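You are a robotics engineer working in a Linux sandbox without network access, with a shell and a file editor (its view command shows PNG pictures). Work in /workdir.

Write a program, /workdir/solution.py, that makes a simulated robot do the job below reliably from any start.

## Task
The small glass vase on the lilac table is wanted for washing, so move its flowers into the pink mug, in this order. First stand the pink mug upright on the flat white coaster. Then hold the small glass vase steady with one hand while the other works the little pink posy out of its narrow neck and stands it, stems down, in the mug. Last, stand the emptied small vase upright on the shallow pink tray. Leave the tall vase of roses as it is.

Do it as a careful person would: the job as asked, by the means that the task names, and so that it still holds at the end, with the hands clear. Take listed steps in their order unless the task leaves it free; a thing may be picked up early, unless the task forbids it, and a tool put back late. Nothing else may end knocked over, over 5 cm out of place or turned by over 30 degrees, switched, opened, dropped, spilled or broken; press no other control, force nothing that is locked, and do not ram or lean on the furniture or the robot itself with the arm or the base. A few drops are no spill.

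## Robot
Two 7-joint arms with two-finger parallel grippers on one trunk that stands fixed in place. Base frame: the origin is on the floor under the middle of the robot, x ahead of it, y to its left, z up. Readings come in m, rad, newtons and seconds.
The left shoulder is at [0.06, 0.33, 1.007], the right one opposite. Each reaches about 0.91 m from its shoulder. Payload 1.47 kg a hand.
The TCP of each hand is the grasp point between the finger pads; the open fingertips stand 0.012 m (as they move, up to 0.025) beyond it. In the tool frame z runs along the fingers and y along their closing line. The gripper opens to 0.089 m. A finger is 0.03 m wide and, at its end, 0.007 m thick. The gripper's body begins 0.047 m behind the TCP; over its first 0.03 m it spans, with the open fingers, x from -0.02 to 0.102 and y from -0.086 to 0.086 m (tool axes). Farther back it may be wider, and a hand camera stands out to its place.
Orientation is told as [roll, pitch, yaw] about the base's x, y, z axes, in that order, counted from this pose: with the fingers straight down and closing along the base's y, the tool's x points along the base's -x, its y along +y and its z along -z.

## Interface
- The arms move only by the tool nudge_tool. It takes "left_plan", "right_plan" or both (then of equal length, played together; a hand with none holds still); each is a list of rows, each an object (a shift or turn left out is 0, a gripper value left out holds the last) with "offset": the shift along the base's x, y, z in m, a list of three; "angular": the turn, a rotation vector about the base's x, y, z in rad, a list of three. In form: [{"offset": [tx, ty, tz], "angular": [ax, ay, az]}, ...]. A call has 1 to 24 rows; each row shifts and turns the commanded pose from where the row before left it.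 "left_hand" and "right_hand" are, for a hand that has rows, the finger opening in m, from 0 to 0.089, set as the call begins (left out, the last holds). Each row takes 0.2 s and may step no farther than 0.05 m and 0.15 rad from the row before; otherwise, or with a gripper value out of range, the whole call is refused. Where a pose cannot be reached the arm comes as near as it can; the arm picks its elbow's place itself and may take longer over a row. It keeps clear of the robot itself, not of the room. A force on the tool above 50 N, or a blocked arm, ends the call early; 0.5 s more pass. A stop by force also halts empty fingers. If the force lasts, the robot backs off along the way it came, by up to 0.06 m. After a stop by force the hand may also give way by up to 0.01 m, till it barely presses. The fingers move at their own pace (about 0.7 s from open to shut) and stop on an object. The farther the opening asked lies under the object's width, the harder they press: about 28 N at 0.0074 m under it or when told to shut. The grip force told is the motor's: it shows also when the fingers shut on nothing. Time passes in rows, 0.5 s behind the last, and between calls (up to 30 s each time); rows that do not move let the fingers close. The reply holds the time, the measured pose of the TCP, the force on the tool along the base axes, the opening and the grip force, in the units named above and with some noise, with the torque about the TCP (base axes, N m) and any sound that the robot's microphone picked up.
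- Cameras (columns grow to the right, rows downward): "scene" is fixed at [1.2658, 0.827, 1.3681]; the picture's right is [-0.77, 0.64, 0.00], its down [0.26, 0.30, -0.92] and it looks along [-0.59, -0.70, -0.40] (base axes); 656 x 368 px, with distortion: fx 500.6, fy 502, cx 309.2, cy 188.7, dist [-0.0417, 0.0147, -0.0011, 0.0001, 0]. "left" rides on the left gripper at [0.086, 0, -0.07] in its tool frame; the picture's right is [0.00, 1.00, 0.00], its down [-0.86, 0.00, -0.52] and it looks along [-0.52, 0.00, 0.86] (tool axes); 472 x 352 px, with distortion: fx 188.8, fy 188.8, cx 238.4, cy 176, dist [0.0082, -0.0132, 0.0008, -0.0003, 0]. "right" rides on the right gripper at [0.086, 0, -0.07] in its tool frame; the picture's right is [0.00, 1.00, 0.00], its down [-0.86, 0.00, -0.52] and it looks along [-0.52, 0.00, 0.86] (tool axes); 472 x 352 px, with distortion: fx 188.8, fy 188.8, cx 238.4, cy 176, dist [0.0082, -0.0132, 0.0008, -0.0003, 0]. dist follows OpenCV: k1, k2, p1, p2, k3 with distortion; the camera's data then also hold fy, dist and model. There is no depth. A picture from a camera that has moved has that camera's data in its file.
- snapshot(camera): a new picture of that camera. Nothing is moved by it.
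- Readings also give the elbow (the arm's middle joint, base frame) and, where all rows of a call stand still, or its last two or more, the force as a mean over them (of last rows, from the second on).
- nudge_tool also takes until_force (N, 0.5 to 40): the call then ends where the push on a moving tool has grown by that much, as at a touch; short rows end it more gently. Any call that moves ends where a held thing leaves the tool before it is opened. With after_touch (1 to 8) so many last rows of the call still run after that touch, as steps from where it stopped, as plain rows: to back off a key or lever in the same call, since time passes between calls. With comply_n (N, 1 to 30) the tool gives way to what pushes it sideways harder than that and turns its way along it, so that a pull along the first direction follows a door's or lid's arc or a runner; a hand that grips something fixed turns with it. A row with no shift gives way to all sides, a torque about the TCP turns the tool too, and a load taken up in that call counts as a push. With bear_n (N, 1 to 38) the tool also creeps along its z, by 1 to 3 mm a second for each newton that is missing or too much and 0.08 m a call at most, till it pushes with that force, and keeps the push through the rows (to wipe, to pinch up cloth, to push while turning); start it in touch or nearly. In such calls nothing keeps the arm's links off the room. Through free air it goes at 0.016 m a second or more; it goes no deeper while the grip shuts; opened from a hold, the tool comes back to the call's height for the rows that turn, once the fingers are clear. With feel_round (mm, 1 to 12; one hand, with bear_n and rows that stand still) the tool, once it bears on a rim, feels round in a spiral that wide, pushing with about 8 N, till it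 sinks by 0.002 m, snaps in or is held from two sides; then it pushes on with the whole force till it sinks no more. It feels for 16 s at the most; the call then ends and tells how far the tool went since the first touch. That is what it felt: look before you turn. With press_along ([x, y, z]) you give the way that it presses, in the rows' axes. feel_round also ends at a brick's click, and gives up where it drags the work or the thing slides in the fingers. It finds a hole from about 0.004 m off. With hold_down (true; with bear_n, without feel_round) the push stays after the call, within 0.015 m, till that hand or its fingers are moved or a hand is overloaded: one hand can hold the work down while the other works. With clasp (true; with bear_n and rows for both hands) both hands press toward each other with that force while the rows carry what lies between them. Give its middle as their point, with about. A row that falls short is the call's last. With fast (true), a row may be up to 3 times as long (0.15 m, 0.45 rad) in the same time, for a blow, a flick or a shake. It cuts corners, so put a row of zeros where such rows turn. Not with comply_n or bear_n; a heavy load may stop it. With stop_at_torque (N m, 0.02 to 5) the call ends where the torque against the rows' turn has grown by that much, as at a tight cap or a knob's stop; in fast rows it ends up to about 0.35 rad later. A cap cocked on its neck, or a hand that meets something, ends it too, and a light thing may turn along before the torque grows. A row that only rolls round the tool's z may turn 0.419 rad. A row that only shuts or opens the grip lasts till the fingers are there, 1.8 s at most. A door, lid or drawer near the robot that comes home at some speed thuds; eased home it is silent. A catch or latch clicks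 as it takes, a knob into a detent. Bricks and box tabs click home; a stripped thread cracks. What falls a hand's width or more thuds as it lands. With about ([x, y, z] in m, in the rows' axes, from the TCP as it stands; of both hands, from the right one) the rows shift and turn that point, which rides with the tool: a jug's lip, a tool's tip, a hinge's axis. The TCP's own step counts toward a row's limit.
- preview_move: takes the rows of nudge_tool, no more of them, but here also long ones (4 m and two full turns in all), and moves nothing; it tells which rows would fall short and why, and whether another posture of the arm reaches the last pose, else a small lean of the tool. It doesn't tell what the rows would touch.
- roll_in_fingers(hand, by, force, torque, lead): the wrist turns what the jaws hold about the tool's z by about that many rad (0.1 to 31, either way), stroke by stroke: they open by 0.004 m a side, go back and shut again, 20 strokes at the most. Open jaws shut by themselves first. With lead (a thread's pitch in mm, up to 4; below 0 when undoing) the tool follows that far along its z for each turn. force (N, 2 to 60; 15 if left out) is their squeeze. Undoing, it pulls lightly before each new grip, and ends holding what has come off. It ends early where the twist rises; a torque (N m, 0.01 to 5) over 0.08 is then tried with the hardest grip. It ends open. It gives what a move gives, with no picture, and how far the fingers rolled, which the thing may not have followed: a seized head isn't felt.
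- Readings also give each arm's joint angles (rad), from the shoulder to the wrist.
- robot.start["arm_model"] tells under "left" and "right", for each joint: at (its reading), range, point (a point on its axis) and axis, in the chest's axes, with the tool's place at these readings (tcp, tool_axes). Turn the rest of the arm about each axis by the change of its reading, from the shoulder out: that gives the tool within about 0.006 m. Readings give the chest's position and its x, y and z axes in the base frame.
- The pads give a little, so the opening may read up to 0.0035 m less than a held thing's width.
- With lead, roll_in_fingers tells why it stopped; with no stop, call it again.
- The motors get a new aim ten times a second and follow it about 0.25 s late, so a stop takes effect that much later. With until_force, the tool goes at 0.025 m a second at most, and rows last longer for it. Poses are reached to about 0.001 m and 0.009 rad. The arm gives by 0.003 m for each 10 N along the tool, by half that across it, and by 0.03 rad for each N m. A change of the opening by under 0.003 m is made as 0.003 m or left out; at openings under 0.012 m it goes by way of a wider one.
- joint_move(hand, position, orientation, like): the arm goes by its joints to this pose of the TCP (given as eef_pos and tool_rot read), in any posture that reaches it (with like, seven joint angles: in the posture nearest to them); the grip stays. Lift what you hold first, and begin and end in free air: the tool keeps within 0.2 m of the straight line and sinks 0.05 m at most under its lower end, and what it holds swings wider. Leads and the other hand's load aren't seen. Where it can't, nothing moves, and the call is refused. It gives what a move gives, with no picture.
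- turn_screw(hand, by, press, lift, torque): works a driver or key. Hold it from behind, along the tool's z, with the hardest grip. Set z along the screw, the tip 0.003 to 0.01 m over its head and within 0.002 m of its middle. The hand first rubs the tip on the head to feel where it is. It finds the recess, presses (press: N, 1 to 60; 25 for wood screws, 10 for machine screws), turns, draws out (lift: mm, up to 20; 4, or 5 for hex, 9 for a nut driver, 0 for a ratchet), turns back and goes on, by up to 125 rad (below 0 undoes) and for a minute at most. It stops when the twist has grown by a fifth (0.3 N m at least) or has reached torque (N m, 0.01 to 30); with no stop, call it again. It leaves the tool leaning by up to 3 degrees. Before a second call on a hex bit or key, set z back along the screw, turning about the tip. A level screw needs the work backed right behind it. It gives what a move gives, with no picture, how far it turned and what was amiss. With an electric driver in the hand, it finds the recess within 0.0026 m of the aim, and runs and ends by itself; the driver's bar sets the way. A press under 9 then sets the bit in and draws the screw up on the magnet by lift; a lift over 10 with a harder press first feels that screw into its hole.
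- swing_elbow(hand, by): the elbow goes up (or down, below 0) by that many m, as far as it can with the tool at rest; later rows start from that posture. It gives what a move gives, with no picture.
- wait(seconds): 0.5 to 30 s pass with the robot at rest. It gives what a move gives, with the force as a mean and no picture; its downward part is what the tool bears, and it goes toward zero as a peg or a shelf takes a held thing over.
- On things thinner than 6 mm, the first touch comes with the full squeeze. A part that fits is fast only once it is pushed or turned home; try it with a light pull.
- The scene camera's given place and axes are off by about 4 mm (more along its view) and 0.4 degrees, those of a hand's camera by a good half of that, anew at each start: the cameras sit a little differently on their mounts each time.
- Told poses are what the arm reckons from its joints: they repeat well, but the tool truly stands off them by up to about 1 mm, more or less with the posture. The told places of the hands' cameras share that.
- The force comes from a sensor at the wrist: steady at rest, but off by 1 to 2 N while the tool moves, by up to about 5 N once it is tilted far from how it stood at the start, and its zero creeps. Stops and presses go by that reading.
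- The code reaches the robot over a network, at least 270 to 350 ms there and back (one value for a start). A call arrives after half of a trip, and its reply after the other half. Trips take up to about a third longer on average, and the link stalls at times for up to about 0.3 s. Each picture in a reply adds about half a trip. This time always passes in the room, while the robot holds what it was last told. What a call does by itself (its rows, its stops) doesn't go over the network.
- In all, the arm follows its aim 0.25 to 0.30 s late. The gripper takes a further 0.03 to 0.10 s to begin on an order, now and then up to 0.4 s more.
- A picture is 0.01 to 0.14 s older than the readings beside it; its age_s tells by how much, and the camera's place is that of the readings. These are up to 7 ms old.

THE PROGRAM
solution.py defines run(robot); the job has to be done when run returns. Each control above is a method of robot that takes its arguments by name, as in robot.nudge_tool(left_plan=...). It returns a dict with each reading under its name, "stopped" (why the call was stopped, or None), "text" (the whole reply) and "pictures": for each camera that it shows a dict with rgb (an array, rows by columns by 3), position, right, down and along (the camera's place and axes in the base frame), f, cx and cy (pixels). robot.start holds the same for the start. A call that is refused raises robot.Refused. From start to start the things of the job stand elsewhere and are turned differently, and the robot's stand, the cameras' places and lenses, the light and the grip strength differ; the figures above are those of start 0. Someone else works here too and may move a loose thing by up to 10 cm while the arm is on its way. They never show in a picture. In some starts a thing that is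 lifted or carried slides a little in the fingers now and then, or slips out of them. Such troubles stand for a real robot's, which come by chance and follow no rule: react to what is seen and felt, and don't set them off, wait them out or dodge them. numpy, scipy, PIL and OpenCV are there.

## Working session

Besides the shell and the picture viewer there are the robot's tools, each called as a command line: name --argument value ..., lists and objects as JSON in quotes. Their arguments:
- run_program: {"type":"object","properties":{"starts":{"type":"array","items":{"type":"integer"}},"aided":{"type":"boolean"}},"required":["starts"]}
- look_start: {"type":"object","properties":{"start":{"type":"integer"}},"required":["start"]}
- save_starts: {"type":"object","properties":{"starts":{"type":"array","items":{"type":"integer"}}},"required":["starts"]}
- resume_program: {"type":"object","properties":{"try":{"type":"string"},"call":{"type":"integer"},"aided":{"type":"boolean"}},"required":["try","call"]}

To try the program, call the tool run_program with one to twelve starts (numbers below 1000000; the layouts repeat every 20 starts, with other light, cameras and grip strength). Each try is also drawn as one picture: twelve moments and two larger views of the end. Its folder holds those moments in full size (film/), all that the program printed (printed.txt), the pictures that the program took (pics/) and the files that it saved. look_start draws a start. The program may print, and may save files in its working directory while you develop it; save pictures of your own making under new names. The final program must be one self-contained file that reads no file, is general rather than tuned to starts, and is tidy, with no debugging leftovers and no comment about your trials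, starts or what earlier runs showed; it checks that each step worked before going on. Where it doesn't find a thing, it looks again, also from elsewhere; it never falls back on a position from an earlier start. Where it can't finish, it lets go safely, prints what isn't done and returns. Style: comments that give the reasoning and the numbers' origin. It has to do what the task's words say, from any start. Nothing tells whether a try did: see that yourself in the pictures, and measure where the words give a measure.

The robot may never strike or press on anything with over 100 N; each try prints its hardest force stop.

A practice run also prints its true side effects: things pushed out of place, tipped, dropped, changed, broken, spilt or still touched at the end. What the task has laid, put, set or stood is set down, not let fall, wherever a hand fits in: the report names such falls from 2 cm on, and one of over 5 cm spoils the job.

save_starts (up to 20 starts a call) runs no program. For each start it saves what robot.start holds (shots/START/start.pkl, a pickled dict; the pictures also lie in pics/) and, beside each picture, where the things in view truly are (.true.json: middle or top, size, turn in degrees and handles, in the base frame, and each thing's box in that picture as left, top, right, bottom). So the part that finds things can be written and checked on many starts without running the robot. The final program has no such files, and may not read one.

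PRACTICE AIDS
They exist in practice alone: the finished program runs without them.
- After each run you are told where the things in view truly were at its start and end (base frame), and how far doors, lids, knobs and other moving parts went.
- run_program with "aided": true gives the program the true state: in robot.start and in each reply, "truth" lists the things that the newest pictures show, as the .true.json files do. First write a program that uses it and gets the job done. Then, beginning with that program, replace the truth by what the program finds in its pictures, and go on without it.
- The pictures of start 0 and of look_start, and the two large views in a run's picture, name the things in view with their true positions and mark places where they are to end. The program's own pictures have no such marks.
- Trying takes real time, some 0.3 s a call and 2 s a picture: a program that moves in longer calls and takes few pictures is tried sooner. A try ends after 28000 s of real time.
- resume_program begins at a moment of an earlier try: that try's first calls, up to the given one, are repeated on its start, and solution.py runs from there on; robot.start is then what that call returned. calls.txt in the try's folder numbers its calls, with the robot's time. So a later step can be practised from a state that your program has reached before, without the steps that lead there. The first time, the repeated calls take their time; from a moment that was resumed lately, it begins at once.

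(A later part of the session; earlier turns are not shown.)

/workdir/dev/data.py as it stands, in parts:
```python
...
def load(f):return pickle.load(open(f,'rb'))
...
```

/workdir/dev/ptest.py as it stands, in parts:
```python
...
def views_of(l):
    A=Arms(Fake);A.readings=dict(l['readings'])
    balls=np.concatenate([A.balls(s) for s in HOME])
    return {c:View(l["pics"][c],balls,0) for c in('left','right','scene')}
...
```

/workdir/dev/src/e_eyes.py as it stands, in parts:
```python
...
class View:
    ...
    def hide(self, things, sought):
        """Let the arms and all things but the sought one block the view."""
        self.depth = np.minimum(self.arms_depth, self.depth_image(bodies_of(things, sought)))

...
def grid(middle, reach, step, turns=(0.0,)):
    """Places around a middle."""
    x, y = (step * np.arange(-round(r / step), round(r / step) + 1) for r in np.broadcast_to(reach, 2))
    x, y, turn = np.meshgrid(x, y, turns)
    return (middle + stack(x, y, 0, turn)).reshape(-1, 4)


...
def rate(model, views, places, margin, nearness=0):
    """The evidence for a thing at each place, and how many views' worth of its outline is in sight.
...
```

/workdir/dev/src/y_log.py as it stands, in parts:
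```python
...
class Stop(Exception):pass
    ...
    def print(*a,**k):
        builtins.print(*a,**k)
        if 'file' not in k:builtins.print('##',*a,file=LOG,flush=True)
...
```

```bash
cd /workdir/dev; cat plantest.py; cat src/x_exp.py; cat ptrack.py; cat ptest.py; cat data.py; cat pshow.py; cat key.sh; ls /workdir /workdir/runs /workdir/shots | head -80
```

```text
"""dry run of the job's planning with a fake robot"""
import sys,time
from kin import truth
exec(''.join(open(f'/workdir/dev/src/{n}.py').read() for n in ['a_head','b_geom','c_plan','d_arms','f_job']))
def world(i):
    th=truth(i);T={}
    t=th['mug'];a=deg(t['yaw']);T['mug']=np.array([t['centre'][0]-.019*np.cos(a),t['centre'][1]-.019*np.sin(a),TABLE,a])
    for n,k in (('coaster','coaster'),('tray','nib drying tray'),('vase','small glass vase')):
        T[n]=np.array([*th[k]['centre'][:2],TABLE,deg(th[k]['yaw']) if n!='vase' else 0])
    T['heads']=T['vase']+[0,-.006,HEADS_ABOVE_FOOT,0];return T
def f(p):return '(%.2f %.2f y%d p%d)'%(p[0],p[1],np.degrees(p[3]),round(np.degrees(p[4])))
class FA:
    def can_follow(s,*a):return True
    def balls(s,side):return arm_balls(side,HOME[side],OPEN)
class Done(Exception):pass
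class Dry(Job):
    def __init__(s,T):s.things=T;s.arms=FA();s.out=''
    def transfer(s,side,name,moves,goal_of,way):
        T=s.things;s.out+=f'{side[0]}:{name}{f(way[0])}>{f(way[-1])}{len(way)} '
        if name=='mug':T['mug']=carried('mug',way[-1],T['mug'][3]-way[0][3]);T['mug'][:2]=toward_handle(T['mug'],-MUG_BALANCE)[:2]
        else:T['vase']=carried('vase',way[-1])*[1,1,1,0];T['heads']=T['vase']+[0,0,HEADS_ABOVE_FOOT,0]
    def take(s,side,name,hold):
        T=s.things;h,p,w=next(two_hand_plans(T,T['vase']));s.out+='L%d R%d in%d '%tuple(np.degrees([h[3],p[3],w[-1][3]]))
        T['heads']=T['mug']+[0,0,0.115,0]
        w=next(vase_moves('left',T,on_tray(T),s.arms.balls('right'),h),None);s.out+='NO TRAY' if w is None else 'tray%d/%d'%(np.degrees(w[-1][3]),len(w));raise Done
def sim(T):
    j=Dry(T)
    try:
        for k in range(6):j.move_posy() if mug_is_placed(T) else j.move_mug()
    except Done:pass
    except Trouble as t:j.out+='TROUBLE '+str(t)
    return j.out
if __name__=='__main__':
    for i in range(20):
        t=time.time();r=sim(world(i));print(i,r,'%.0fs'%(time.time()-t))

LIMIT=110
def seat(self,side):
    A=self.arms
    yaw,pitch=A.pose(side)[3:]
    seat=toward_handle(np.append(on_coaster(self.things)[:3],self.things['mug'][3]),-MUG_BALANCE)
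    self.set_down(side,grip_pose('mug',seat,yaw,pitch))
    def rec(tag):
        A.call('snapshot',camera=side);T=true_things(TH)
        note('## %s t=%.0f coa %s mug-coa %s F%s'%(tag,A.readings['clock'],np.round(1000*(T['coaster']-seat)[:2],1),np.round(1000*(T['mug']-T['coaster'])[:2],1),np.round(A.readings[side+'_force'],1)));return T
    rec('released');A.call('wait',seconds=3.0);T=rec('waited')
    grip=grip_pose('mug',T['mug'],yaw,pitch);grip[2]=A.pose(side)[2]
    A.move(side,[grip],CAREFUL);self.close_on(side,'mug',grip);rec('gripped')
    k=int(A.robot.start['pictures']['scene']['rgb'].sum())%2
    p0=A.pose(side);d=np.array([-0.02,-0.02*(1 if k else -0.5),0,0,0])
    for n,(dz,step) in enumerate([(0,0.002),(0.001,0.002),(0.002,0.004),(0.0005,0.001)]):
        goal=p0+(d if n%2==0 else 0)-[0,0,dz,0,0]
        here=A.pose(side);here[2]=goal[2]
        A.send(side,[here]+subdivided([here,goal],step));rec('drag %s dz%.1f v%.0f'%(np.round(1000*d[:2]*(1-2*(n%2))),dz*1000,step*5000))
    self.let_go(side);rec('released');A.call('wait',seconds=3.0);rec('waited')
    raise Stop
Job.seat_mug=seat
"""tracking over recorded looks"""
from ptest import *
class Rob:
    start={}
    def snapshot(self,camera):return {'pictures':{camera:self.l['pics'][camera]}}
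def errs(n,p,T):
    e=1000*(p-T[n])[:2];a=0
    if n=='mug':a=np.degrees(wrap(p[3]-T[n][3]))
    if n in SYMMETRY:s=SYMMETRY[n];a=np.degrees((p[3]-T[n][3]+s/2)%s-s/2)
    return e,a
def track(fn):
    R=Rob();A=Arms(R);E=Eyes(A);things={};rec=[];prev={}
    for i,l in enumerate(load(fn)):
        R.l=l;A.readings=dict(l['readings']);T=true_things(l['truth']);E.note={}
        inh=set()
        for s,n in l['held'].items():
            n={'stems':'heads'}.get(n,n);inh.add(n)
            if n=='vase' and apart(T['heads'],T['vase'])<.035 and A.pose(s)[2]>.815:inh.add('heads')
        for n in inh|set(prev):things[n]=T[n].copy()
        if 'heads' in prev and 'heads' not in inh and apart(T['heads'],T['mug'])<.06:things['heads']=T['mug']+[0,0,.118,0]
        if 'vase' in things and apart(things['vase'],T['tray'])<.03:things['vase'][2]=TABLE+.003
        prev=inh;t0=time.process_time()
        things=E.look(things,inh);dt=time.process_time()-t0
        for n in NAMES:
            if n in inh:continue
            rec.append(dict(run=name(fn),i=i,where=l['where'],held=l['held'],n=n,note=E.note.get(n),dt=dt,e=errs(n,things[n],T) if n in things else None,T=T,poses={s:A.pose(s) for s in HOME}))
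    return rec
if __name__=='__main__':
    from multiprocessing import Pool
    cv2.setNumThreads(1)
    rec=sum(Pool(2).map(track,runs(*sys.argv[1:])),[]);pickle.dump(rec,open('/tmp/rec.pkl','wb'))
    print('time',np.percentile([r['dt'] for r in rec],[50,90,100]).round(2))
    for n in NAMES:
        R=[r for r in rec if r['n']==n];ok=[r for r in R if r['e']]
        print(n,len(R),'missing',len(R)-len(ok),'err',np.percentile([np.hypot(*r['e'][0]) for r in ok],[50,90,99,100]).round(1),'ang',np.percentile([abs(r['e'][1]) for r in ok],[50,90,99,100]).round(0),
          'q',np.percentile([r['note'][0] for r in ok if r['note'][0]!='G'],[1,10,50]).round(2),'global',sum('G' in r['note'] and r['i']>0 for r in R))
    k=0
    for r in rec:
        if r['e'] is None or np.hypot(*r['e'][0])>{'heads':28}.get(r['n'],9) or abs(r['e'][1])>14:
            k+=1
            if k<45:print(r['run'],r['i'],r['where'][1][:12],list(r['held'].values()),r['n'],r['e'] and (r['e'][0].round().tolist(),round(r['e'][1])),[x if x=='G' else round(float(x),2) for x in r['note']])
    print(k,'bad')
"""single-look tests with truth as prior/occluders: python3 ptest.py pats... """
from data import *
import time
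g=source('a_head b_geom c_plan d_arms e_stub e_eyes');globals().update({k:v for k,v in g.items() if k not in('name','load','runs','source','__builtins__')})
class Fake:start={}
def views_of(l):
    A=Arms(Fake);A.readings=dict(l['readings'])
    balls=np.concatenate([A.balls(s) for s in HOME])
    return {c:View(l["pics"][c],balls,0) for c in('left','right','scene')}
if __name__=='__main__':
  for fn in runs(*sys.argv[1:]):
    l=load(fn)[0];T=true_things(l['truth']);t0=time.process_time();V=list(views_of(l).values());out=[];found={}
    for n in('heads','mug','tray','coaster','vase'):
        for v in V:v.depth=v.with_balls(v.arms_depth,bulk(found))
        if n=='vase':p,q=search('vase with stems',V,np.r_[found['heads'][:2],TABLE,0],.035,False)
        else:p,q=search(n,V,WORK_AREA+[0,0,HEADS_ABOVE_FOOT*(n=='heads'),0],WORK_REACH,True)
        e=''
        if n=='mug':p[3],ev=handle_turn(V,p,deg(np.arange(0,360,4.)));e=' %.0f°(%.0f)'%(np.degrees(wrap(p[3]-T[n][3])),ev)
        if n in SYMMETRY:s=SYMMETRY[n];e=' %.0f°'%np.degrees((p[3]-T[n][3]+s/2)%s-s/2)
        found[n]=p;out.append('%s %.0f,%.0f%s q%.2f'%(n[:3],*(1000*(p-T[n])[:2]),e,q))
    print(name(fn),' | '.join(out),'%.1fs'%(time.process_time()-t0))
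import pickle,glob,numpy as np,cv2,sys
sys.path.insert(0,'/workdir/dev')
G={}
def source(parts):
    g={};exec(''.join(open(f'/workdir/dev/src/{n}.py').read() for n in parts.split()),g);return g
def runs(*pats):
    out=[]
    for p in pats:out+=sorted(glob.glob(f'/workdir/runs/{p}*/looks.pkl'))
    return out
def load(f):return pickle.load(open(f,'rb'))
def name(f):return f.split('/')[-2].replace('_start','_')
"""python3 pshow.py name map run:look ... : crops around estimate"""
from ptest import *
n,mp=sys.argv[1:3];rec=pickle.load(open('/tmp/rec.pkl','rb'));tiles=[]
for a in sys.argv[3:]:
    rn,i=a.split(':');i=int(i);r=[r for r in rec if r['run']==rn and r['i']==i and r['n']==n][0]
    l=load('/workdir/runs/%s/looks.pkl'%rn.replace('_','_start'))[i];T=r['T'];p=T[n].copy()
    if r['e']:p[:2]+=r['e'][0]/1000;p[3]+=deg(r['e'][1])
    row=[]
    for c,V in views_of(l).items():
        V.hide(T,n);u,v,d=V.project(p[:3]+[0,0,.04*(n in('mug','vase'))]);R=V.picture['f']*.11/max(d,.1);S=128
        M=np.array([[S/R,0,S-u*S/R],[0,S/R,S-v*S/R]],float)
        rgb=V.picture['rgb'].copy();hid=V.depth<d;rgb[hid]=rgb[hid]//2+np.uint8([0,0,100])
        ims=[cv2.warpAffine(rgb,M,(2*S,2*S),flags=cv2.INTER_CUBIC),cv2.cvtColor(cv2.warpAffine((np.clip(V.maps[mp],0,1)*255).astype(np.uint8),M,(2*S,2*S)),cv2.COLOR_GRAY2RGB)]
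        ray=V.position-p[:3];f=p if n in SYMMETRY else np.r_[p[:3],np.arctan2(ray[1],ray[0])]
        for pts,*_ in OUTLINES[n]:
            uu,vv,seen=V.pixels(placed(with_radius(pts[:,:3],0),f)[None,:,:3])
            for x,y,s in zip(uu[0],vv[0],seen[0]):
                for im in ims:cv2.circle(im,tuple(np.clip(M@[x,y,1],-9999,9999).astype(int).tolist()),1,(0,255,0) if s else (255,0,0),-1)
        row+=ims
    tiles.append(np.hstack(row))
cv2.imwrite('/tmp/a.png',np.vstack(tiles)[...,::-1])
#!/bin/bash
# key lines of the logs of a run number
for d in $(ls -d /workdir/runs/$1*|sort -V); do echo "== $(basename $d)"; grep -E "${2:-^##|^END|refuses}" $d/log.txt | sed -E 's/ (coa|mug)\[[^]]*\] y-?[0-9]+ t[01]\b//g' | cut -c1-${3:-200}; done
/workdir:
dev
pics
runs
shots
solution.py
start0
summ.py

/workdir/runs:
002_start13
003_start13
004_start13
005_start7
006_start12
007_start12
008_start12
009_start12
010_start11
011_start3
012_start0
012_start1
012_start3
012_start5
012_start7
012_start9
013_start3
013_start9
014_start14
014_start18
014_start19
015_start1
015_start14
015_start3
015_start9
016_start13
017_start9
018_start9
019_start1
020_start1
021_start9
022_start18
022_start3
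022_start9
023_start20
023_start22
023_start23
023_start30
023_start34
024_start21
024_start25
024_start26
024_start27
024_start28
024_start29
024_start32
024_start33
024_start36
024_start38
024_start40
024_start43
025_start21
025_start25
025_start26
025_start27
025_start28
025_start29
025_start32
025_start33
025_start36
025_start38
025_start40
025_start43
026_start26
026_start29
026_start32
026_start38
026_start40
026_start43
```

```bash
cd /workdir/runs; ls 025 | head -30; ls 025/* | head -30; cat 025/*5/log.txt | cut -c1-220 | head -90
```

```text
ls: cannot access '025': No such file or directory
ls: cannot access '025/*': No such file or directory
cat: '025/*5/log.txt': No such file or directory
```

```bash
cd /workdir/runs; ls 025_start25; cat 025_start25/log.txt | cut -c1-200 | head -90; cat 025_start25/printed.txt | head; cd ../dev; export OMP_NUM_THREADS=1 OPENBLAS_NUM_THREADS=1; time python3 plantest.py
```

```text
calls.txt
film
film.png
log.txt
looks.pkl
pics
printed.txt
solution.py
start  mug[499 -74 808] y45 t0 coa[709 -182 764] y-93 t0 vase[750 40 795] y-90 t0 posy[750 34 835] y-90 t0 tray[650 220 768] y-90 t1
## BIAS 0.024
1 2s _run/unfold l (430 270 1040 y-32 p36) o89 F[3, -2, 4]
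2 5s _run/unfold r (430 -270 1040 y32 p36) o89 F[-1, 1, -1]
look 0
6 10s take/approach r (452 -126 960 y50 p55) o89 F[-1, 0, -1]
look 1
10 13s take/approach r (451 -129 903 y50 p55) o89 F[0, 0, -1]
look 2
14 19s transfer/take r (485 -89 834 y50 p55) o89 F[-1, 0, -1]
15 20s close_on/fingers r (485 -89 834 y50 p55) o78 F[-1, 0, -1]
16 24s deliver/carry r (706 -185 858 y43 p55) o78 F[-1, 0, -4] mug[722 -172 832] y39 t0
look 3
20 27s seat_mug/set_down r (701 -188 859 y43 p55) o78 F[-1, 0, -4] mug[717 -176 833] y39 t0
21 30s set_down/lower_until_touch r (702 -189 839 y43 p55) o78 F[-1, 0, -3] STOP:stopped in row 10 (right hand): the force on the tool changed by as much as was asked; the mug[717 -176 813] y39 t0
22 31s let_go/fingers r (702 -189 839 y43 p55) o89 F[-1, 1, -1]
look 4
look 5
30 40s deliver/back_off r (665 -222 908 y43 p55) o89 F[0, 0, -2]
31 42s deliver/go_home r (430 -270 1039 y32 p36) o89 F[-1, 1, -1]
look 6
35 48s take/approach l (745 132 994 y-87 p7) o89 F[2, -2, 2]
look 7
39 52s take/approach l (745 132 832 y-87 p7) o89 F[2, -2, 2]
look 8
43 57s move_posy/take l (749 53 806 y-86 p7) o89 F[1, -2, 2]
44 59s close_on/fingers l (749 53 805 y-86 p7) o56 F[1, -2, 2]
45 61s move_posy/lower_until_touch l (750 52 805 y-87 p7) o56 F[2, -1, 3] STOP:stopped in row 4 (left hand): the force on the tool changed by as much as was asked; the c
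46 64s pull_posy_out/approach r (696 -18 1000 y47 p-0) o62 F[-2, 1, -2] mug[717 -178 813] y40 t1
look 9
50 68s pull_posy_out/approach r (694 -19 843 y47 p0) o62 F[-3, 1, -2] REL(f80 s0 u-8) t1
look 10
54 72s move_posy/pull_posy_out r (759 50 846 y47 p-0) o62 F[-3, 1, -1] posy[751 50 840] y-160 t20 REL(f-0 s-3 u-6) t20
55 75s pull_posy_out/fingers r (759 50 846 y47 p-0) o33 F[-3, 0, -1] posy[756 50 844] y-165 t21 REL(f3 s1 u-2) t21
56 80s pull_posy_out/carry r (748 33 924 y47 p-0) o33 F[-2, 1, -2] posy[748 38 921] y-162 t3 REL(f9 s-1 u-3) t3
look 11
60 85s stand_posy_in_mug/carry r (696 -196 956 y42 p-0) o33 F[-2, 1, -2] posy[696 -191 953] y-167 t3 REL(f8 s-1 u-3) t3
look 12
64 89s stand_posy_in_mug/carry r (697 -195 877 y41 p-0) o33 F[-2, 1, -2] posy[697 -191 875] y-168 t3 REL(f8 s-0 u-2) t3
65 91s stand_posy_in_mug/carry r (679 -212 876 y41 p0) o33 F[-2, 2, -2] mug[713 -182 813] y40 t2 coa[704 -186 763] y-94 t2 posy[679 -207 873] y-168 t1 REL(f9 s-1 u-3) t1
66 92s stand_posy_in_mug/fingers r (679 -212 876 y41 p0) o55 F[-2, 1, -2] posy[688 -207 867] y-170 t8 REL(f16 s5 u-9) t8
67 94s stand_posy_in_mug/fingers r (679 -212 876 y41 p0) o89 F[-2, 1, -2] posy[697 -218 875] y176 t8 REL(f14 s21 u-1) t8
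68 98s pp/stand_posy_in_mug r (608 -275 847 y41 p-0) o89 F[-2, 1, -2] posy[695 -217 851] y179 t6 REL(f108 s18 u4) t6
69 100s stand_posy_in_mug/go_home r (430 -270 1040 y32 p36) o89 F[-1, 1, -2]
look 13
73 105s deliver/carry l (639 225 830 y-24 p7) o55 F[3, -2, 4] vase[650 219 819] y-25 t2
look 14
77 110s set_down/lower_until_touch l (640 224 811 y-25 p7) o55 F[3, -1, 6] STOP:stopped in row 9 (left hand): the force on the tool changed by as much as was asked; the c vase[651 218 800] y-25 t1
78 111s let_go/fingers l (640 224 811 y-25 p7) o89 F[4, -2, 6]
79 114s deliver/back_off l (566 258 836 y-25 p7) o89 F[4, -2, 5]
80 117s deliver/go_home l (429 270 1040 y-32 p36) o89 F[3, -2, 3]
look 15
## Done: the posy stands in the mug on the coaster, the vase on the tray.
END coaster drift 6 mug-coa 10 posy tilt 6 posy-mug 23 vase-tray 1 vase tilt 1
Done: the posy stands in the mug on the coaster, the vase on the tray.
0 l:mug(0.64 0.03 y-107 p55)>(0.61 -0.14 y0 p55)4 l:vase(0.79 -0.00 y-33 p14)>(0.80 -0.09 y-48 p14)4 L-48 R71 in33 tray-28/4 0s
1 r:mug(0.56 -0.26 y27 p55)>(0.71 -0.29 y54 p55)4 L-83 R45 in32 tray-83/4 0s
2 l:vase(0.74 0.10 y-33 p14)>(0.58 0.16 y-47 p14)4 r:mug(0.48 -0.03 y55 p30)>(0.87 0.02 y33 p30)4 L-47 R71 in36 tray-24/4 1s
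3 r:mug(0.52 -0.18 y148 p45)>(0.82 -0.06 y59 p45)5 L-86 R32 in48 tray-24/4 0s
4 l:vase(0.74 -0.00 y-30 p14)>(0.60 0.04 y-58 p14)4 r:mug(0.57 -0.17 y97 p55)>(0.78 -0.11 y37 p55)4 L-58 R61 in45 tray-84/4 1s
5 r:mug(0.48 -0.09 y49 p55)>(0.71 -0.18 y42 p55)4 L-86 R42 in41 tray-24/4 0s
6 r:mug(0.58 -0.18 y96 p55)>(0.75 -0.07 y70 p55)4 l:vase(0.74 0.05 y-31 p14)>(0.63 0.03 y-51 p14)4 L-56 R60 in49 tray-24/4 0s
7 r:mug(0.56 -0.10 y124 p55)>(0.71 -0.18 y32 p55)4 L-86 R42 in41 tray-24/4 0s
8 r:mug(0.52 0.12 y155 p75)>(0.67 -0.09 y41 p75)4 l:vase(0.74 0.15 y-29 p14)>(0.63 0.18 y-39 p14)4 L-44 R70 in50 tray-24/4 0s
9 r:mug(0.48 0.10 y-14 p30)>(0.81 -0.07 y69 p30)5 L-86 R32 in48 tray-24/4 0s
10 l:vase(0.75 -0.05 y-88 p14)>(0.78 0.09 y-73 p14)4 r:mug(0.54 -0.04 y-68 p50)>(0.87 -0.13 y34 p50)4 L-68 R58 in43 tray-83/4 1s
11 l:vase(0.75 -0.05 y-88 p14)>(0.75 0.16 y-48 p14)4 r:mug(0.52 0.04 y79 p35)>(0.88 -0.12 y34 p35)4 L-63 R53 in43 tray-83/4 1s
12 r:mug(0.50 -0.04 y83 p55)>(0.64 -0.01 y49 p55)4 l:vase(0.75 0.10 y-88 p14)>(0.81 0.01 y-72 p14)4 L-67 R57 in58 tray-24/5 1s
13 r:mug(0.54 -0.11 y164 p60)>(0.71 -0.13 y37 p60)4 L-83 R45 in45 tray-24/4 0s
14 l:vase(0.74 0.05 y-31 p14)>(0.76 0.16 y-83 p14)4 l:mug(0.52 -0.02 y-137 p45)>(0.80 -0.07 y-18 p45)4 L-83 R53 in33 tray-24/4 1s
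15 l:vase(0.79 -0.00 y-33 p14)>(0.58 0.11 y-52 p14)4 r:mug(0.63 -0.14 y-82 p50)>(0.84 -0.11 y45 p50)4 L-52 R68 in44 tray-28/4 1s
16 r:mug(0.64 -0.07 y-46 p55)>(0.70 -0.28 y34 p55)4 l:vase(0.79 -0.05 y-31 p14)>(0.65 -0.04 y-56 p14)4 L-61 R54 in33 tray-82/4 0s
17 l:vase(0.74 0.05 y-31 p14)>(0.76 0.14 y-85 p14)4 r:mug(0.59 -0.08 y155 p65)>(0.83 -0.08 y18 p65)4 L-80 R62 in46 tray-24/4 1s
18 r:mug(0.57 -0.15 y159 p60)>(0.78 -0.07 y70 p60)5 l:vase(0.74 0.05 y-31 p14)>(0.65 0.03 y-45 p14)4 L-50 R64 in48 tray-24/4 1s
19 r:mug(0.55 0.01 y-65 p55)>(0.70 -0.08 y71 p55)4 l:vase(0.74 0.05 y-31 p14)>(0.60 0.08 y-53 p14)5 L-53 R60 in50 tray-24/4 1s
real	0m10.210s
user	0m7.624s
sys	0m2.564s
```

View /workdir/start0/pics/000_scene.png

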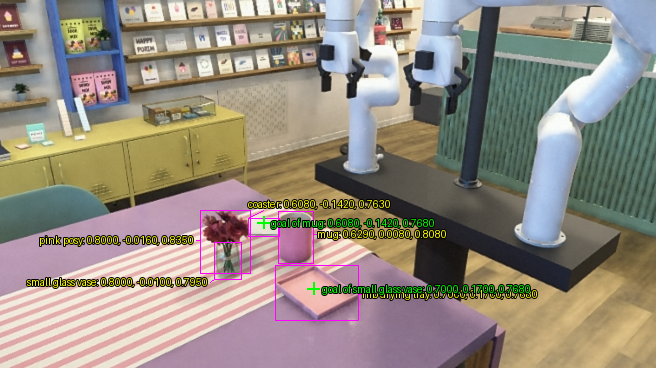

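```bash
cd /workdir/dev; export OMP_NUM_THREADS=1 OPENBLAS_NUM_THREADS=1; sed -i "s/\[x if x=='G' else/[x if isinstance(x,str) else/" ptrack.py; python3 ptrack.py 025 023 026 | head -8
cat > pkey.py <<'E'
import pickle,numpy as np
rec=pickle.load(open('/tmp/rec.pkl','rb'))
def show(t,R,side=None):
    R=[r for r in R if r['e']]
    E=np.array([r['e'][0] for r in R])
    if side:
        out=[]
        for r,e in zip(R,E):
            s=side(r);y=r['poses'][s][3];out.append((e@[np.cos(y),np.sin(y)],e@[np.sin(y),-np.cos(y)]))
        E=np.array(out)
    print(t,len(R),'mean',E.mean(0).round(1),'sd',E.std(0).round(1),'max',np.abs(E).max(0).round(1),'ang',np.round(np.percentile([abs(r['e'][1]) for r in R],[50,100])))
low=lambda r:min(r['poses'],key=lambda s:r['poses'][s][2])
show('mug pregrasp',[r for r in rec if r['n']=='mug' and r['where'][1]=='approach' and not r['held'] and r['poses'][low(r)][4]>.4 and r['poses'][low(r)][2]<.93],low)
show('vase pregrasp',[r for r in rec if r['n']=='vase' and r['where'][1]=='approach' and not r['held'] and r['poses'][low(r)][4]<.4 and r['poses'][low(r)][2]<.9],low)
show('coaster deliver',[r for r in rec if r['n']=='coaster' and r['where'][1]=='deliver' and 'mug' in r['held'].values()])
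show('tray deliver',[r for r in rec if r['n']=='tray' and r['where'][1]=='deliver' and 'vase' in r['held'].values()])
show('mug posy',[r for r in rec if r['n']=='mug' and 'stems' in r['held'].values()],lambda r:'right')
for n in('mug','coaster','vase','tray','heads'):show('first '+n,[r for r in rec if r['n']==n and r['i']==0])
E
python3 pkey.py; grep -h STOP ../runs/025_start25/calls.txt | head -2; head -c 1500 ../runs/025_start25/calls.txt; ls ../runs/025_start25/pics | head -20; python3 - <<'E'
import json,glob
for f in sorted(glob.glob('/workdir/shots/*/pics/*scene.true.json'))[:3]:
    d=json.load(open(f));print(f,[(t['name']) for t in (d if isinstance(d,list) else d.get('things',d))])
E
```

```text
time [0.07 0.25 2.07]
heads 391 missing 0 err [ 8.8 15.6 21.9 32.9] ang [0. 0. 0. 0.] q [0.24 0.79 1.5 ] global 22
mug 404 missing 0 err [ 3.5  7.5 12.5 17.9] ang [ 2.  8. 23. 25.] q [-0.    0.53  1.01] global 27
vase 316 missing 0 err [ 2.6  5.7 16.8 18.4] ang [0. 0. 0. 0.] q [-0.1   0.82  1.43] global 16
tray 433 missing 9 err [ 3.9  7.8 15.4 28.8] ang [ 0.  2.  4. 88.] q [-0.13  0.07  0.64] global 149
coaster 433 missing 0 err [ 5.5 13.1 22.  27.6] ang [ 1.  7. 25. 25.] q [-0.4  1.   1. ] global 7
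025_21 11 stand_posy_i ['vase', 'stems'] tray ([24.0, 16.0], 88) [0.01, 0.83, 'G', 0.33]
025_21 12 stand_posy_i ['vase', 'stems'] tray ([24.0, 16.0], 88) [0.21, 0.92, 'G', 0.49]
mug pregrasp 27 mean [1.5 0.3] sd [2.  1.3] max [5.3 2.4] ang [1. 4.]
vase pregrasp 38 mean [-0.4 -1.3] sd [3.2 4.2] max [ 6.2 17.5] ang [0. 0.]
coaster deliver 29 mean [ 1.9 -0.6] sd [2.6 2.3] max [8.9 6. ] ang [1. 3.]
tray deliver 23 mean [ 0.  -1.4] sd [4.4 3.9] max [ 8.7 11.5] ang [2. 4.]
mug posy 31 mean [1.  1.2] sd [2.8 3.3] max [6.5 8.7] ang [ 2. 25.]
first mug 23 mean [0.8 1.2] sd [1.6 2.5] max [3.5 5.3] ang [ 1. 11.]
first coaster 23 mean [2.5 0.4] sd [3.7 3.1] max [12.1  7.8] ang [1. 2.]
first vase 23 mean [-0.1  0.9] sd [1.9 1.9] max [3.9 6.4] ang [0. 0.]
first tray 23 mean [ 1.6 -0.3] sd [2.5 2.3] max [4.6 5.4] ang [0. 2.]
first heads 23 mean [-0.6  5.9] sd [4.4 3. ] max [10.8 13.2] ang [0. 0.]
1 2.5 s joint_move
2 5.4 s joint_move
3 5.8 s snapshot
4 6.3 s snapshot
5 6.8 s snapshot
6 7.5 s preview_move
7 9.6 s nudge_tool
8 9.9 s snapshot
9 10.5 s snapshot
10 11.0 s snapshot
11 12.7 s nudge_tool
12 13.0 s snapshot
13 13.6 s snapshot
14 14.1 s snapshot
15 18.8 s nudge_tool
16 20.2 s nudge_tool
17 23.9 s nudge_tool
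18 24.3 s snapshot
19 24.8 s snapshot
20 25.4 s snapshot
21 26.6 s nudge_tool
22 29.5 s nudge_tool
23 31.0 s nudge_tool
24 31.4 s snapshot
25 31.9 s snapshot
26 32.5 s snapshot
27 35.5 s wait
28 35.9 s snapshot
29 36.4 s snapshot
30 37.0 s snapshot
31 39.8 s nudge_tool
32 42.3 s nudge_tool
33 42.7 s snapshot
34 43.2 s snapshot
35 43.7 s snapshot
36 44.3 s preview_move
37 44.7 s preview_move
38 47.7 s nudge_tool
39 48.0 s snapshot
40 48.6 s snapshot
41 49.1 s snapshot
42 51.8 s nudge_tool
43 52.2 s snapshot
44 52.7 s snapshot
45 53.2 s snapshot
46 56.7 s nudge_tool
47 58.9 s nudge_tool
48 60.8 s nudge_tool
49 63.5 s nudge_tool
50 63.9 s snapshot
51 64.4 s snapshot
52 64.9 s snapshot
53 67.6 s nudge_tool
54 68.0 s snapshot
55 68.5 s snapshot
56 69.0 s snapshot
57 72.5 s nudge_tool
58 74.6 s nudge_tool
59 79.5 s nudge_tool
60 79.8 s snapshot
61 80.4 s snapshot
62 80.9 s snapshot
63 84.8 s nudge_tool
64 85.2 s snapshot
65 85.7 s snapshot
66 86.2 s snapshot
67 89.1 s nudge_tool
68 91.0 s nudge_tool
69 92.5 s nudge_tool
70 94.1 s nudge_tool
71 97.6 s nudge_tool
72 100.4 s nudge_tool
73 100.7 s snapshot
74 101.3 s snapshot
75 101.8 s snapshot
76 105.3 s nudge_tool
000_left.json
000_left.png
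000_right.json
000_right.png
000_scene.json
000_scene.png
004_scene.json
004_scene.png
005_left.json
005_left.png
006_right.json
006_right.png
009_scene.json
009_scene.png
010_left.json
010_left.png
011_right.json
011_right.png
013_scene.json
013_scene.png
/workdir/shots/0/pics/000_scene.true.json ['mug', 'coaster', 'small glass vase', 'pink posy', 'staff mug', 'nib drying tray']
/workdir/shots/1/pics/000_scene.true.json ['mug', 'coaster', 'small glass vase', 'pink posy', 'staff mug', 'nib drying tray']
/workdir/shots/10/pics/000_scene.true.json ['mug', 'coaster', 'small glass vase', 'pink posy', 'staff mug', 'nib drying tray']
```

```bash
cd /workdir/dev; export OMP_NUM_THREADS=1 OPENBLAS_NUM_THREADS=1; python3 - <<'E'
import pickle,numpy as np,json,glob
rec=pickle.load(open('/tmp/rec.pkl','rb'))
for r in rec:
    if r['n']=='vase' and r['e'] and np.hypot(*r['e'][0])>7:print(r['run'],r['i'],r['where'],r['held'],r['e'][0].round(),[x if isinstance(x,str) else round(float(x),2) for x in r['note']])
names={}
for f in glob.glob('/workdir/runs/02[3-6]*/looks.pkl'):
    for l in pickle.load(open(f,'rb'))[-1:]:
        for n,t in l['truth'].items():names.setdefault(n,[]).append(t['centre'])
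for n,c in names.items():
    c=np.array(c);print(n,len(c),c.min(0).round(2),c.max(0).round(2))
E
```

```text
025_28 5 ['deliver', 'seat_mug'] {} [-0.  7.] [1.39, 1.92]
025_43 2 ['take', 'approach'] {} [-10.   3.] [1.08, 2.12]
025_43 3 ['transfer', 'deliver'] {'right': 'mug'} [-11.   4.] [0.82, 1.28]
025_43 4 ['deliver', 'seat_mug'] {} [-13.   7.] [0.79, 1.32]
025_43 8 ['take', 'approach'] {} [-5. -6.] [1.12, 2.36]
025_43 18 ['_run', 'run'] {} [10. 12.] [0.84, 2.73, 'G', 0.94]
023_30 8 ['deliver', 'seat_mug'] {} [ 6. -5.] [1.28, 2.24]
023_30 13 ['deliver', 'seat_mug'] {} [ 6. -4.] [1.3, 2.2]
023_34 9 ['deliver', 'seat_mug'] {} [ 6. -4.] [-0.02, 0.68, 'G', 0.08]
023_34 10 ['deliver', 'seat_mug'] {} [ 9. -5.] [-0.11, 0.52, 'G', 0.09]
023_34 11 ['deliver', 'seat_mug'] {} [10. -5.] [-0.1, 0.56, 'G', 0.09]
026_26 3 ['transfer', 'deliver'] {'right': 'mug'} [ 9. -5.] [0.66, 0.96]
026_43 1 ['take', 'approach'] {} [ 6. 15.] [1.35, 2.56, 'G', 1.46]
026_43 2 ['take', 'approach'] {} [ 5. 18.] [1.05, 2.0]
026_43 3 ['transfer', 'deliver'] {'right': 'mug'} [-11.   4.] [0.71, 1.32, 'G', 0.84]
026_43 4 ['run', 'run'] {} [11. 12.] [0.94, 2.92, 'G', 1.49]
026_43 5 ['take', 'approach'] {} [8. 7.] [1.32, 1.8]
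026_43 6 ['take', 'approach'] {} [11. 13.] [1.26, 2.72]
026_43 7 ['run', 'run'] {} [11. 13.] [-0.21, 2.12, 'G', 1.41]
026_43 9 ['take', 'approach'] {} [12. 13.] [0.95, 2.44, 'G', 0.84]Traceback (most recent call last):
  File "<stdin>", line 8, in <module>
KeyError: 'centre'
```

```bash
cd /workdir/dev; export OMP_NUM_THREADS=1 OPENBLAS_NUM_THREADS=1; python3 pshow.py "vase" dim 026_43:1 026_43:2 026_43:4 025_43:2 025_43:18; cut -c1-190 ../runs/026_start43/log.txt | head -24; python3 - <<'E'
import pickle,numpy as np,json,glob
names={}
for f in glob.glob('/workdir/runs/02[3-6]*/looks.pkl'):
    for l in pickle.load(open(f,'rb'))[-1:]:
        for n,t in l['truth'].items():names.setdefault(n,[]).append(t.get('centre') or t.get('top') or [0,0,0])
for n,c in names.items():
    c=np.array(c);print(n,len(c),c.min(0).round(2),c.max(0).round(2))
E
```

```text
start  mug[503 -165 809] y151 t1 coa[821 -59 763] y99 t0 vase[750 40 795] y-90 t0 posy[750 34 835] y-90 t0 tray[650 220 768] y-90 t1
1 2s unfold l (430 270 1040 y-32 p36) o89 F[0, 0, 0]
2 6s unfold r (430 -270 1039 y32 p36) o89 F[-2, 1, -2]
look 0
6 12s take/approach r (574 -206 960 y149 p45) o89 F[0, 1, -1]
look 1
10 16s take/approach r (574 -207 894 y149 p45) o89 F[1, 1, -2]
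look 2
14 22s transfer/take r (522 -176 833 y149 p45) o89 F[0, 1, -2]
15 24s close_on/fingers r (522 -176 834 y149 p45) o78 F[0, 1, -1]
16 30s deliver/carry r (800 -71 859 y60 p45) o79 F[-3, 0, -2] mug[809 -50 809] y67 t1 coa[878 -30 763] y103 t0
17 31s deliver/carry r (820 -61 859 y59 p45) o79 F[-3, 0, -2] mug[829 -40 809] y66 t1 coa[897 -20 763] y104 t0
look 3
## Starting over: there is no way to the mug's place.
21 38s withdraw r (525 -176 854 y149 p45) o79 F[0, 0, 12] mug[503 -166 808] y155 t1
22 39s withdraw r (522 -176 832 y148 p45) o78 F[2, 2, 10] mug[502 -165 809] y151 t0
23 40s set_down/lower_until_touch r (522 -176 832 y148 p45) o78 F[1, 0, 13]
24 43s let_go/fingers r (522 -176 832 y149 p45) o89 F[1, 1, -2]
25 44s let_go/fingers r (522 -176 832 y149 p45) o89 F[1, 2, -2]
26 47s withdraw/back_off r (572 -208 883 y148 p45) o89 F[0, 2, -2]
27 52s withdraw/go_home r (429 -270 1040 y32 p36) o89 F[-2, 1, -2]
28 53s let_go/fingers l (430 270 1040 y-32 p36) o89 F[0, 0, 0]
29 54s withdraw/go_home l (430 270 1040 y-32 p36) o89 F[0, 0, 0]
look 4
mug 23 [ 0.5  -0.28  0.81] [0.93 0.12 0.83]
coaster 23 [ 0.57 -0.28  0.76] [0.92 0.1  0.76]
small glass vase 23 [ 0.64 -0.08  0.8 ] [0.81 0.32 0.82]
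pink posy 23 [ 0.61 -0.31  0.82] [0.91 0.08 0.87]
staff mug 23 [ 0.52 -0.29  0.77] [0.92 0.11 0.79]
nib drying tray 23 [0.65 0.12 0.77] [0.7  0.32 0.77]
lilac table near leaf first support bar 5 [0.82 0.24 0.69] [0.87 0.34 0.69]
lilac table near leaf second support bar 4 [ 0.87 -0.36  0.69] [ 0.87 -0.31  0.69]
chair 1 [ 0.99 -0.36  0.4 ] [ 0.99 -0.36  0.4 ]
```

View /tmp/a.png

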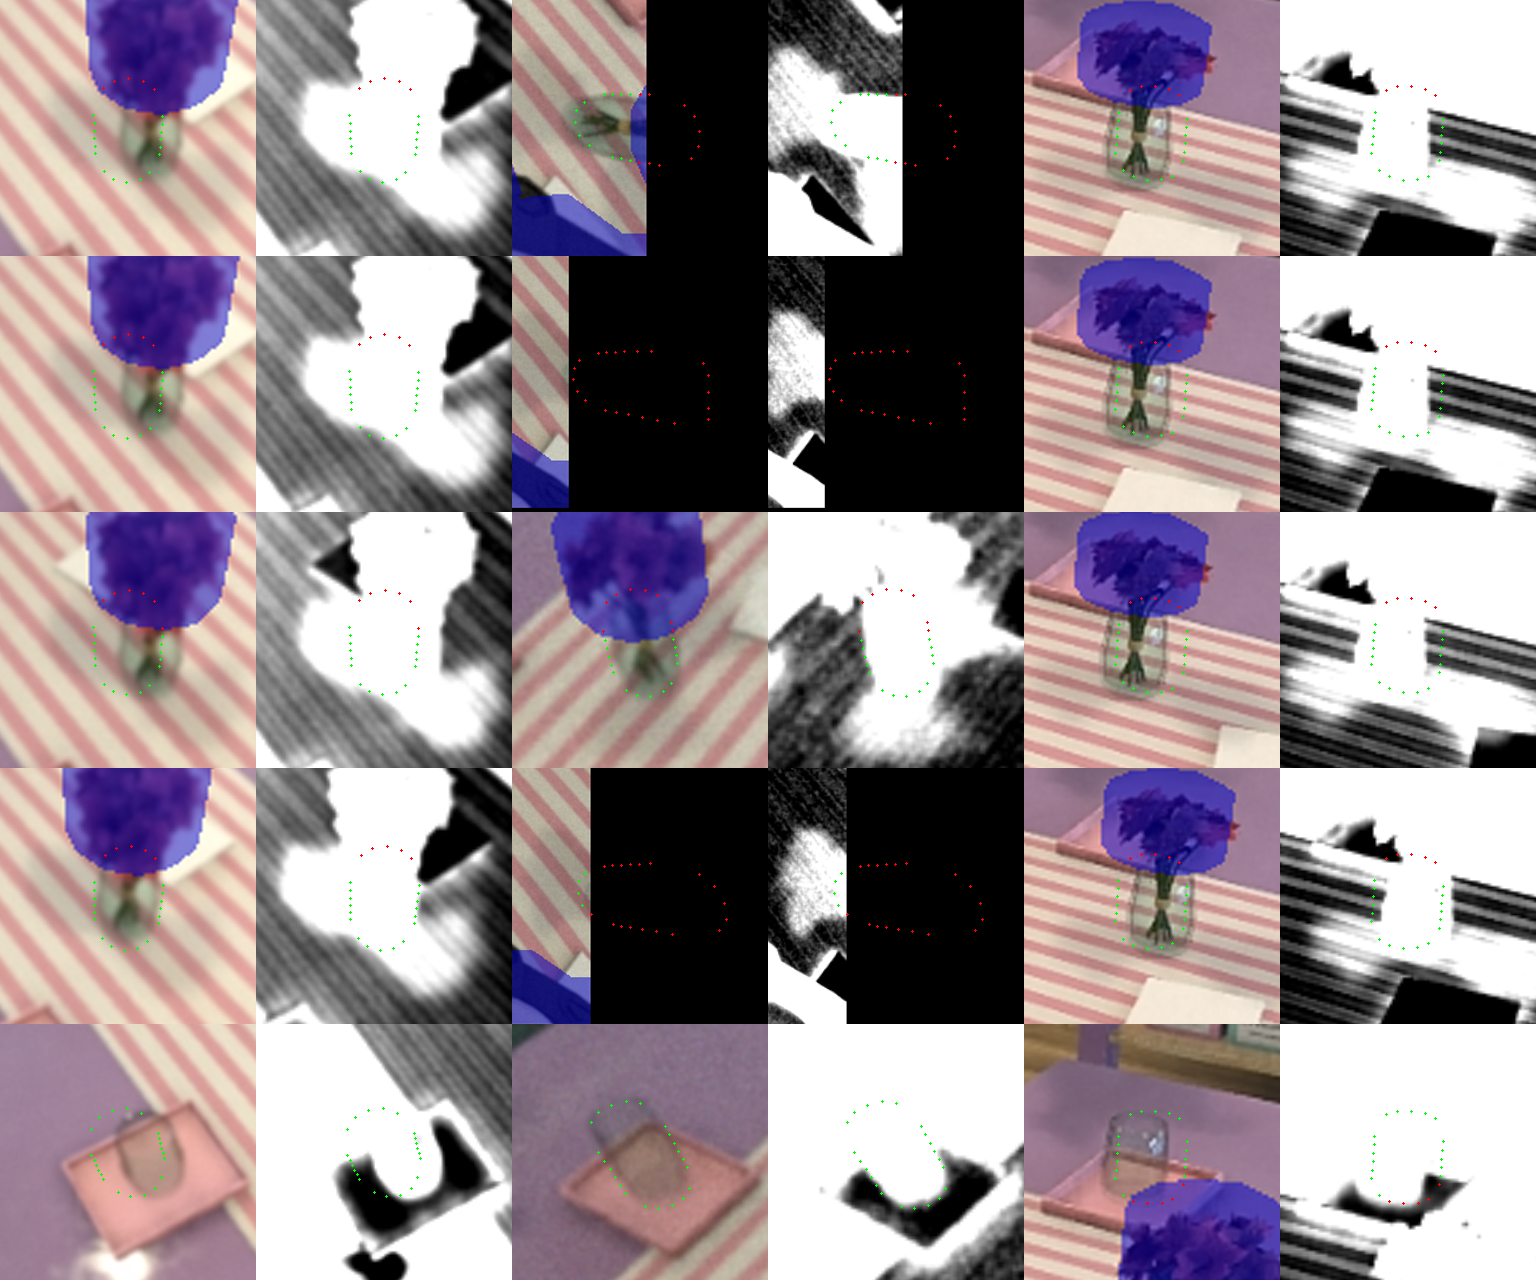

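```bash
cd /workdir/dev; export OMP_NUM_THREADS=1 OPENBLAS_NUM_THREADS=1; cat > pdbg.py <<'E'
from ptest import *
n,model=sys.argv[1:3];rec=pickle.load(open('/tmp/rec.pkl','rb'));tiles=[]
for a in sys.argv[3:]:
    rn,i=a.split(':');i=int(i);r=[r for r in rec if r['run']==rn and r['i']==i and r['n']==n][0]
    l=load('/workdir/runs/%s/looks.pkl'%rn.replace('_','_start'))[i];T=r['T'];p=T[n].copy();row=[]
    P=grid(p,0.025,0.001)
    for margin in(.005,.002):
      tot=0
      for c,V in views_of(l).items():
        V.hide(T,n);e=rate(model,[V],P,margin)[0].reshape(51,51);tot=tot+e
        im=cv2.applyColorMap((np.clip(e/1.0+.2,0,1)*255).astype(np.uint8),cv2.COLORMAP_JET);im[25,25]=255;row.append(cv2.resize(im,None,fx=3.5,fy=3.5,interpolation=0))
      im=cv2.applyColorMap((np.clip(tot/2.0+.1,0,1)*255).astype(np.uint8),cv2.COLORMAP_JET);im[25,25]=255;row.append(cv2.resize(im,None,fx=3.5,fy=3.5,interpolation=0))
    tiles.append(np.hstack(row))
cv2.imwrite('/tmp/a.png',np.vstack(tiles))
E
python3 pdbg.py vase "vase with stems" 026_43:0 026_43:1 026_43:4 025_43:2 025_25:0 025_28:0
```

```text
(no output)
```

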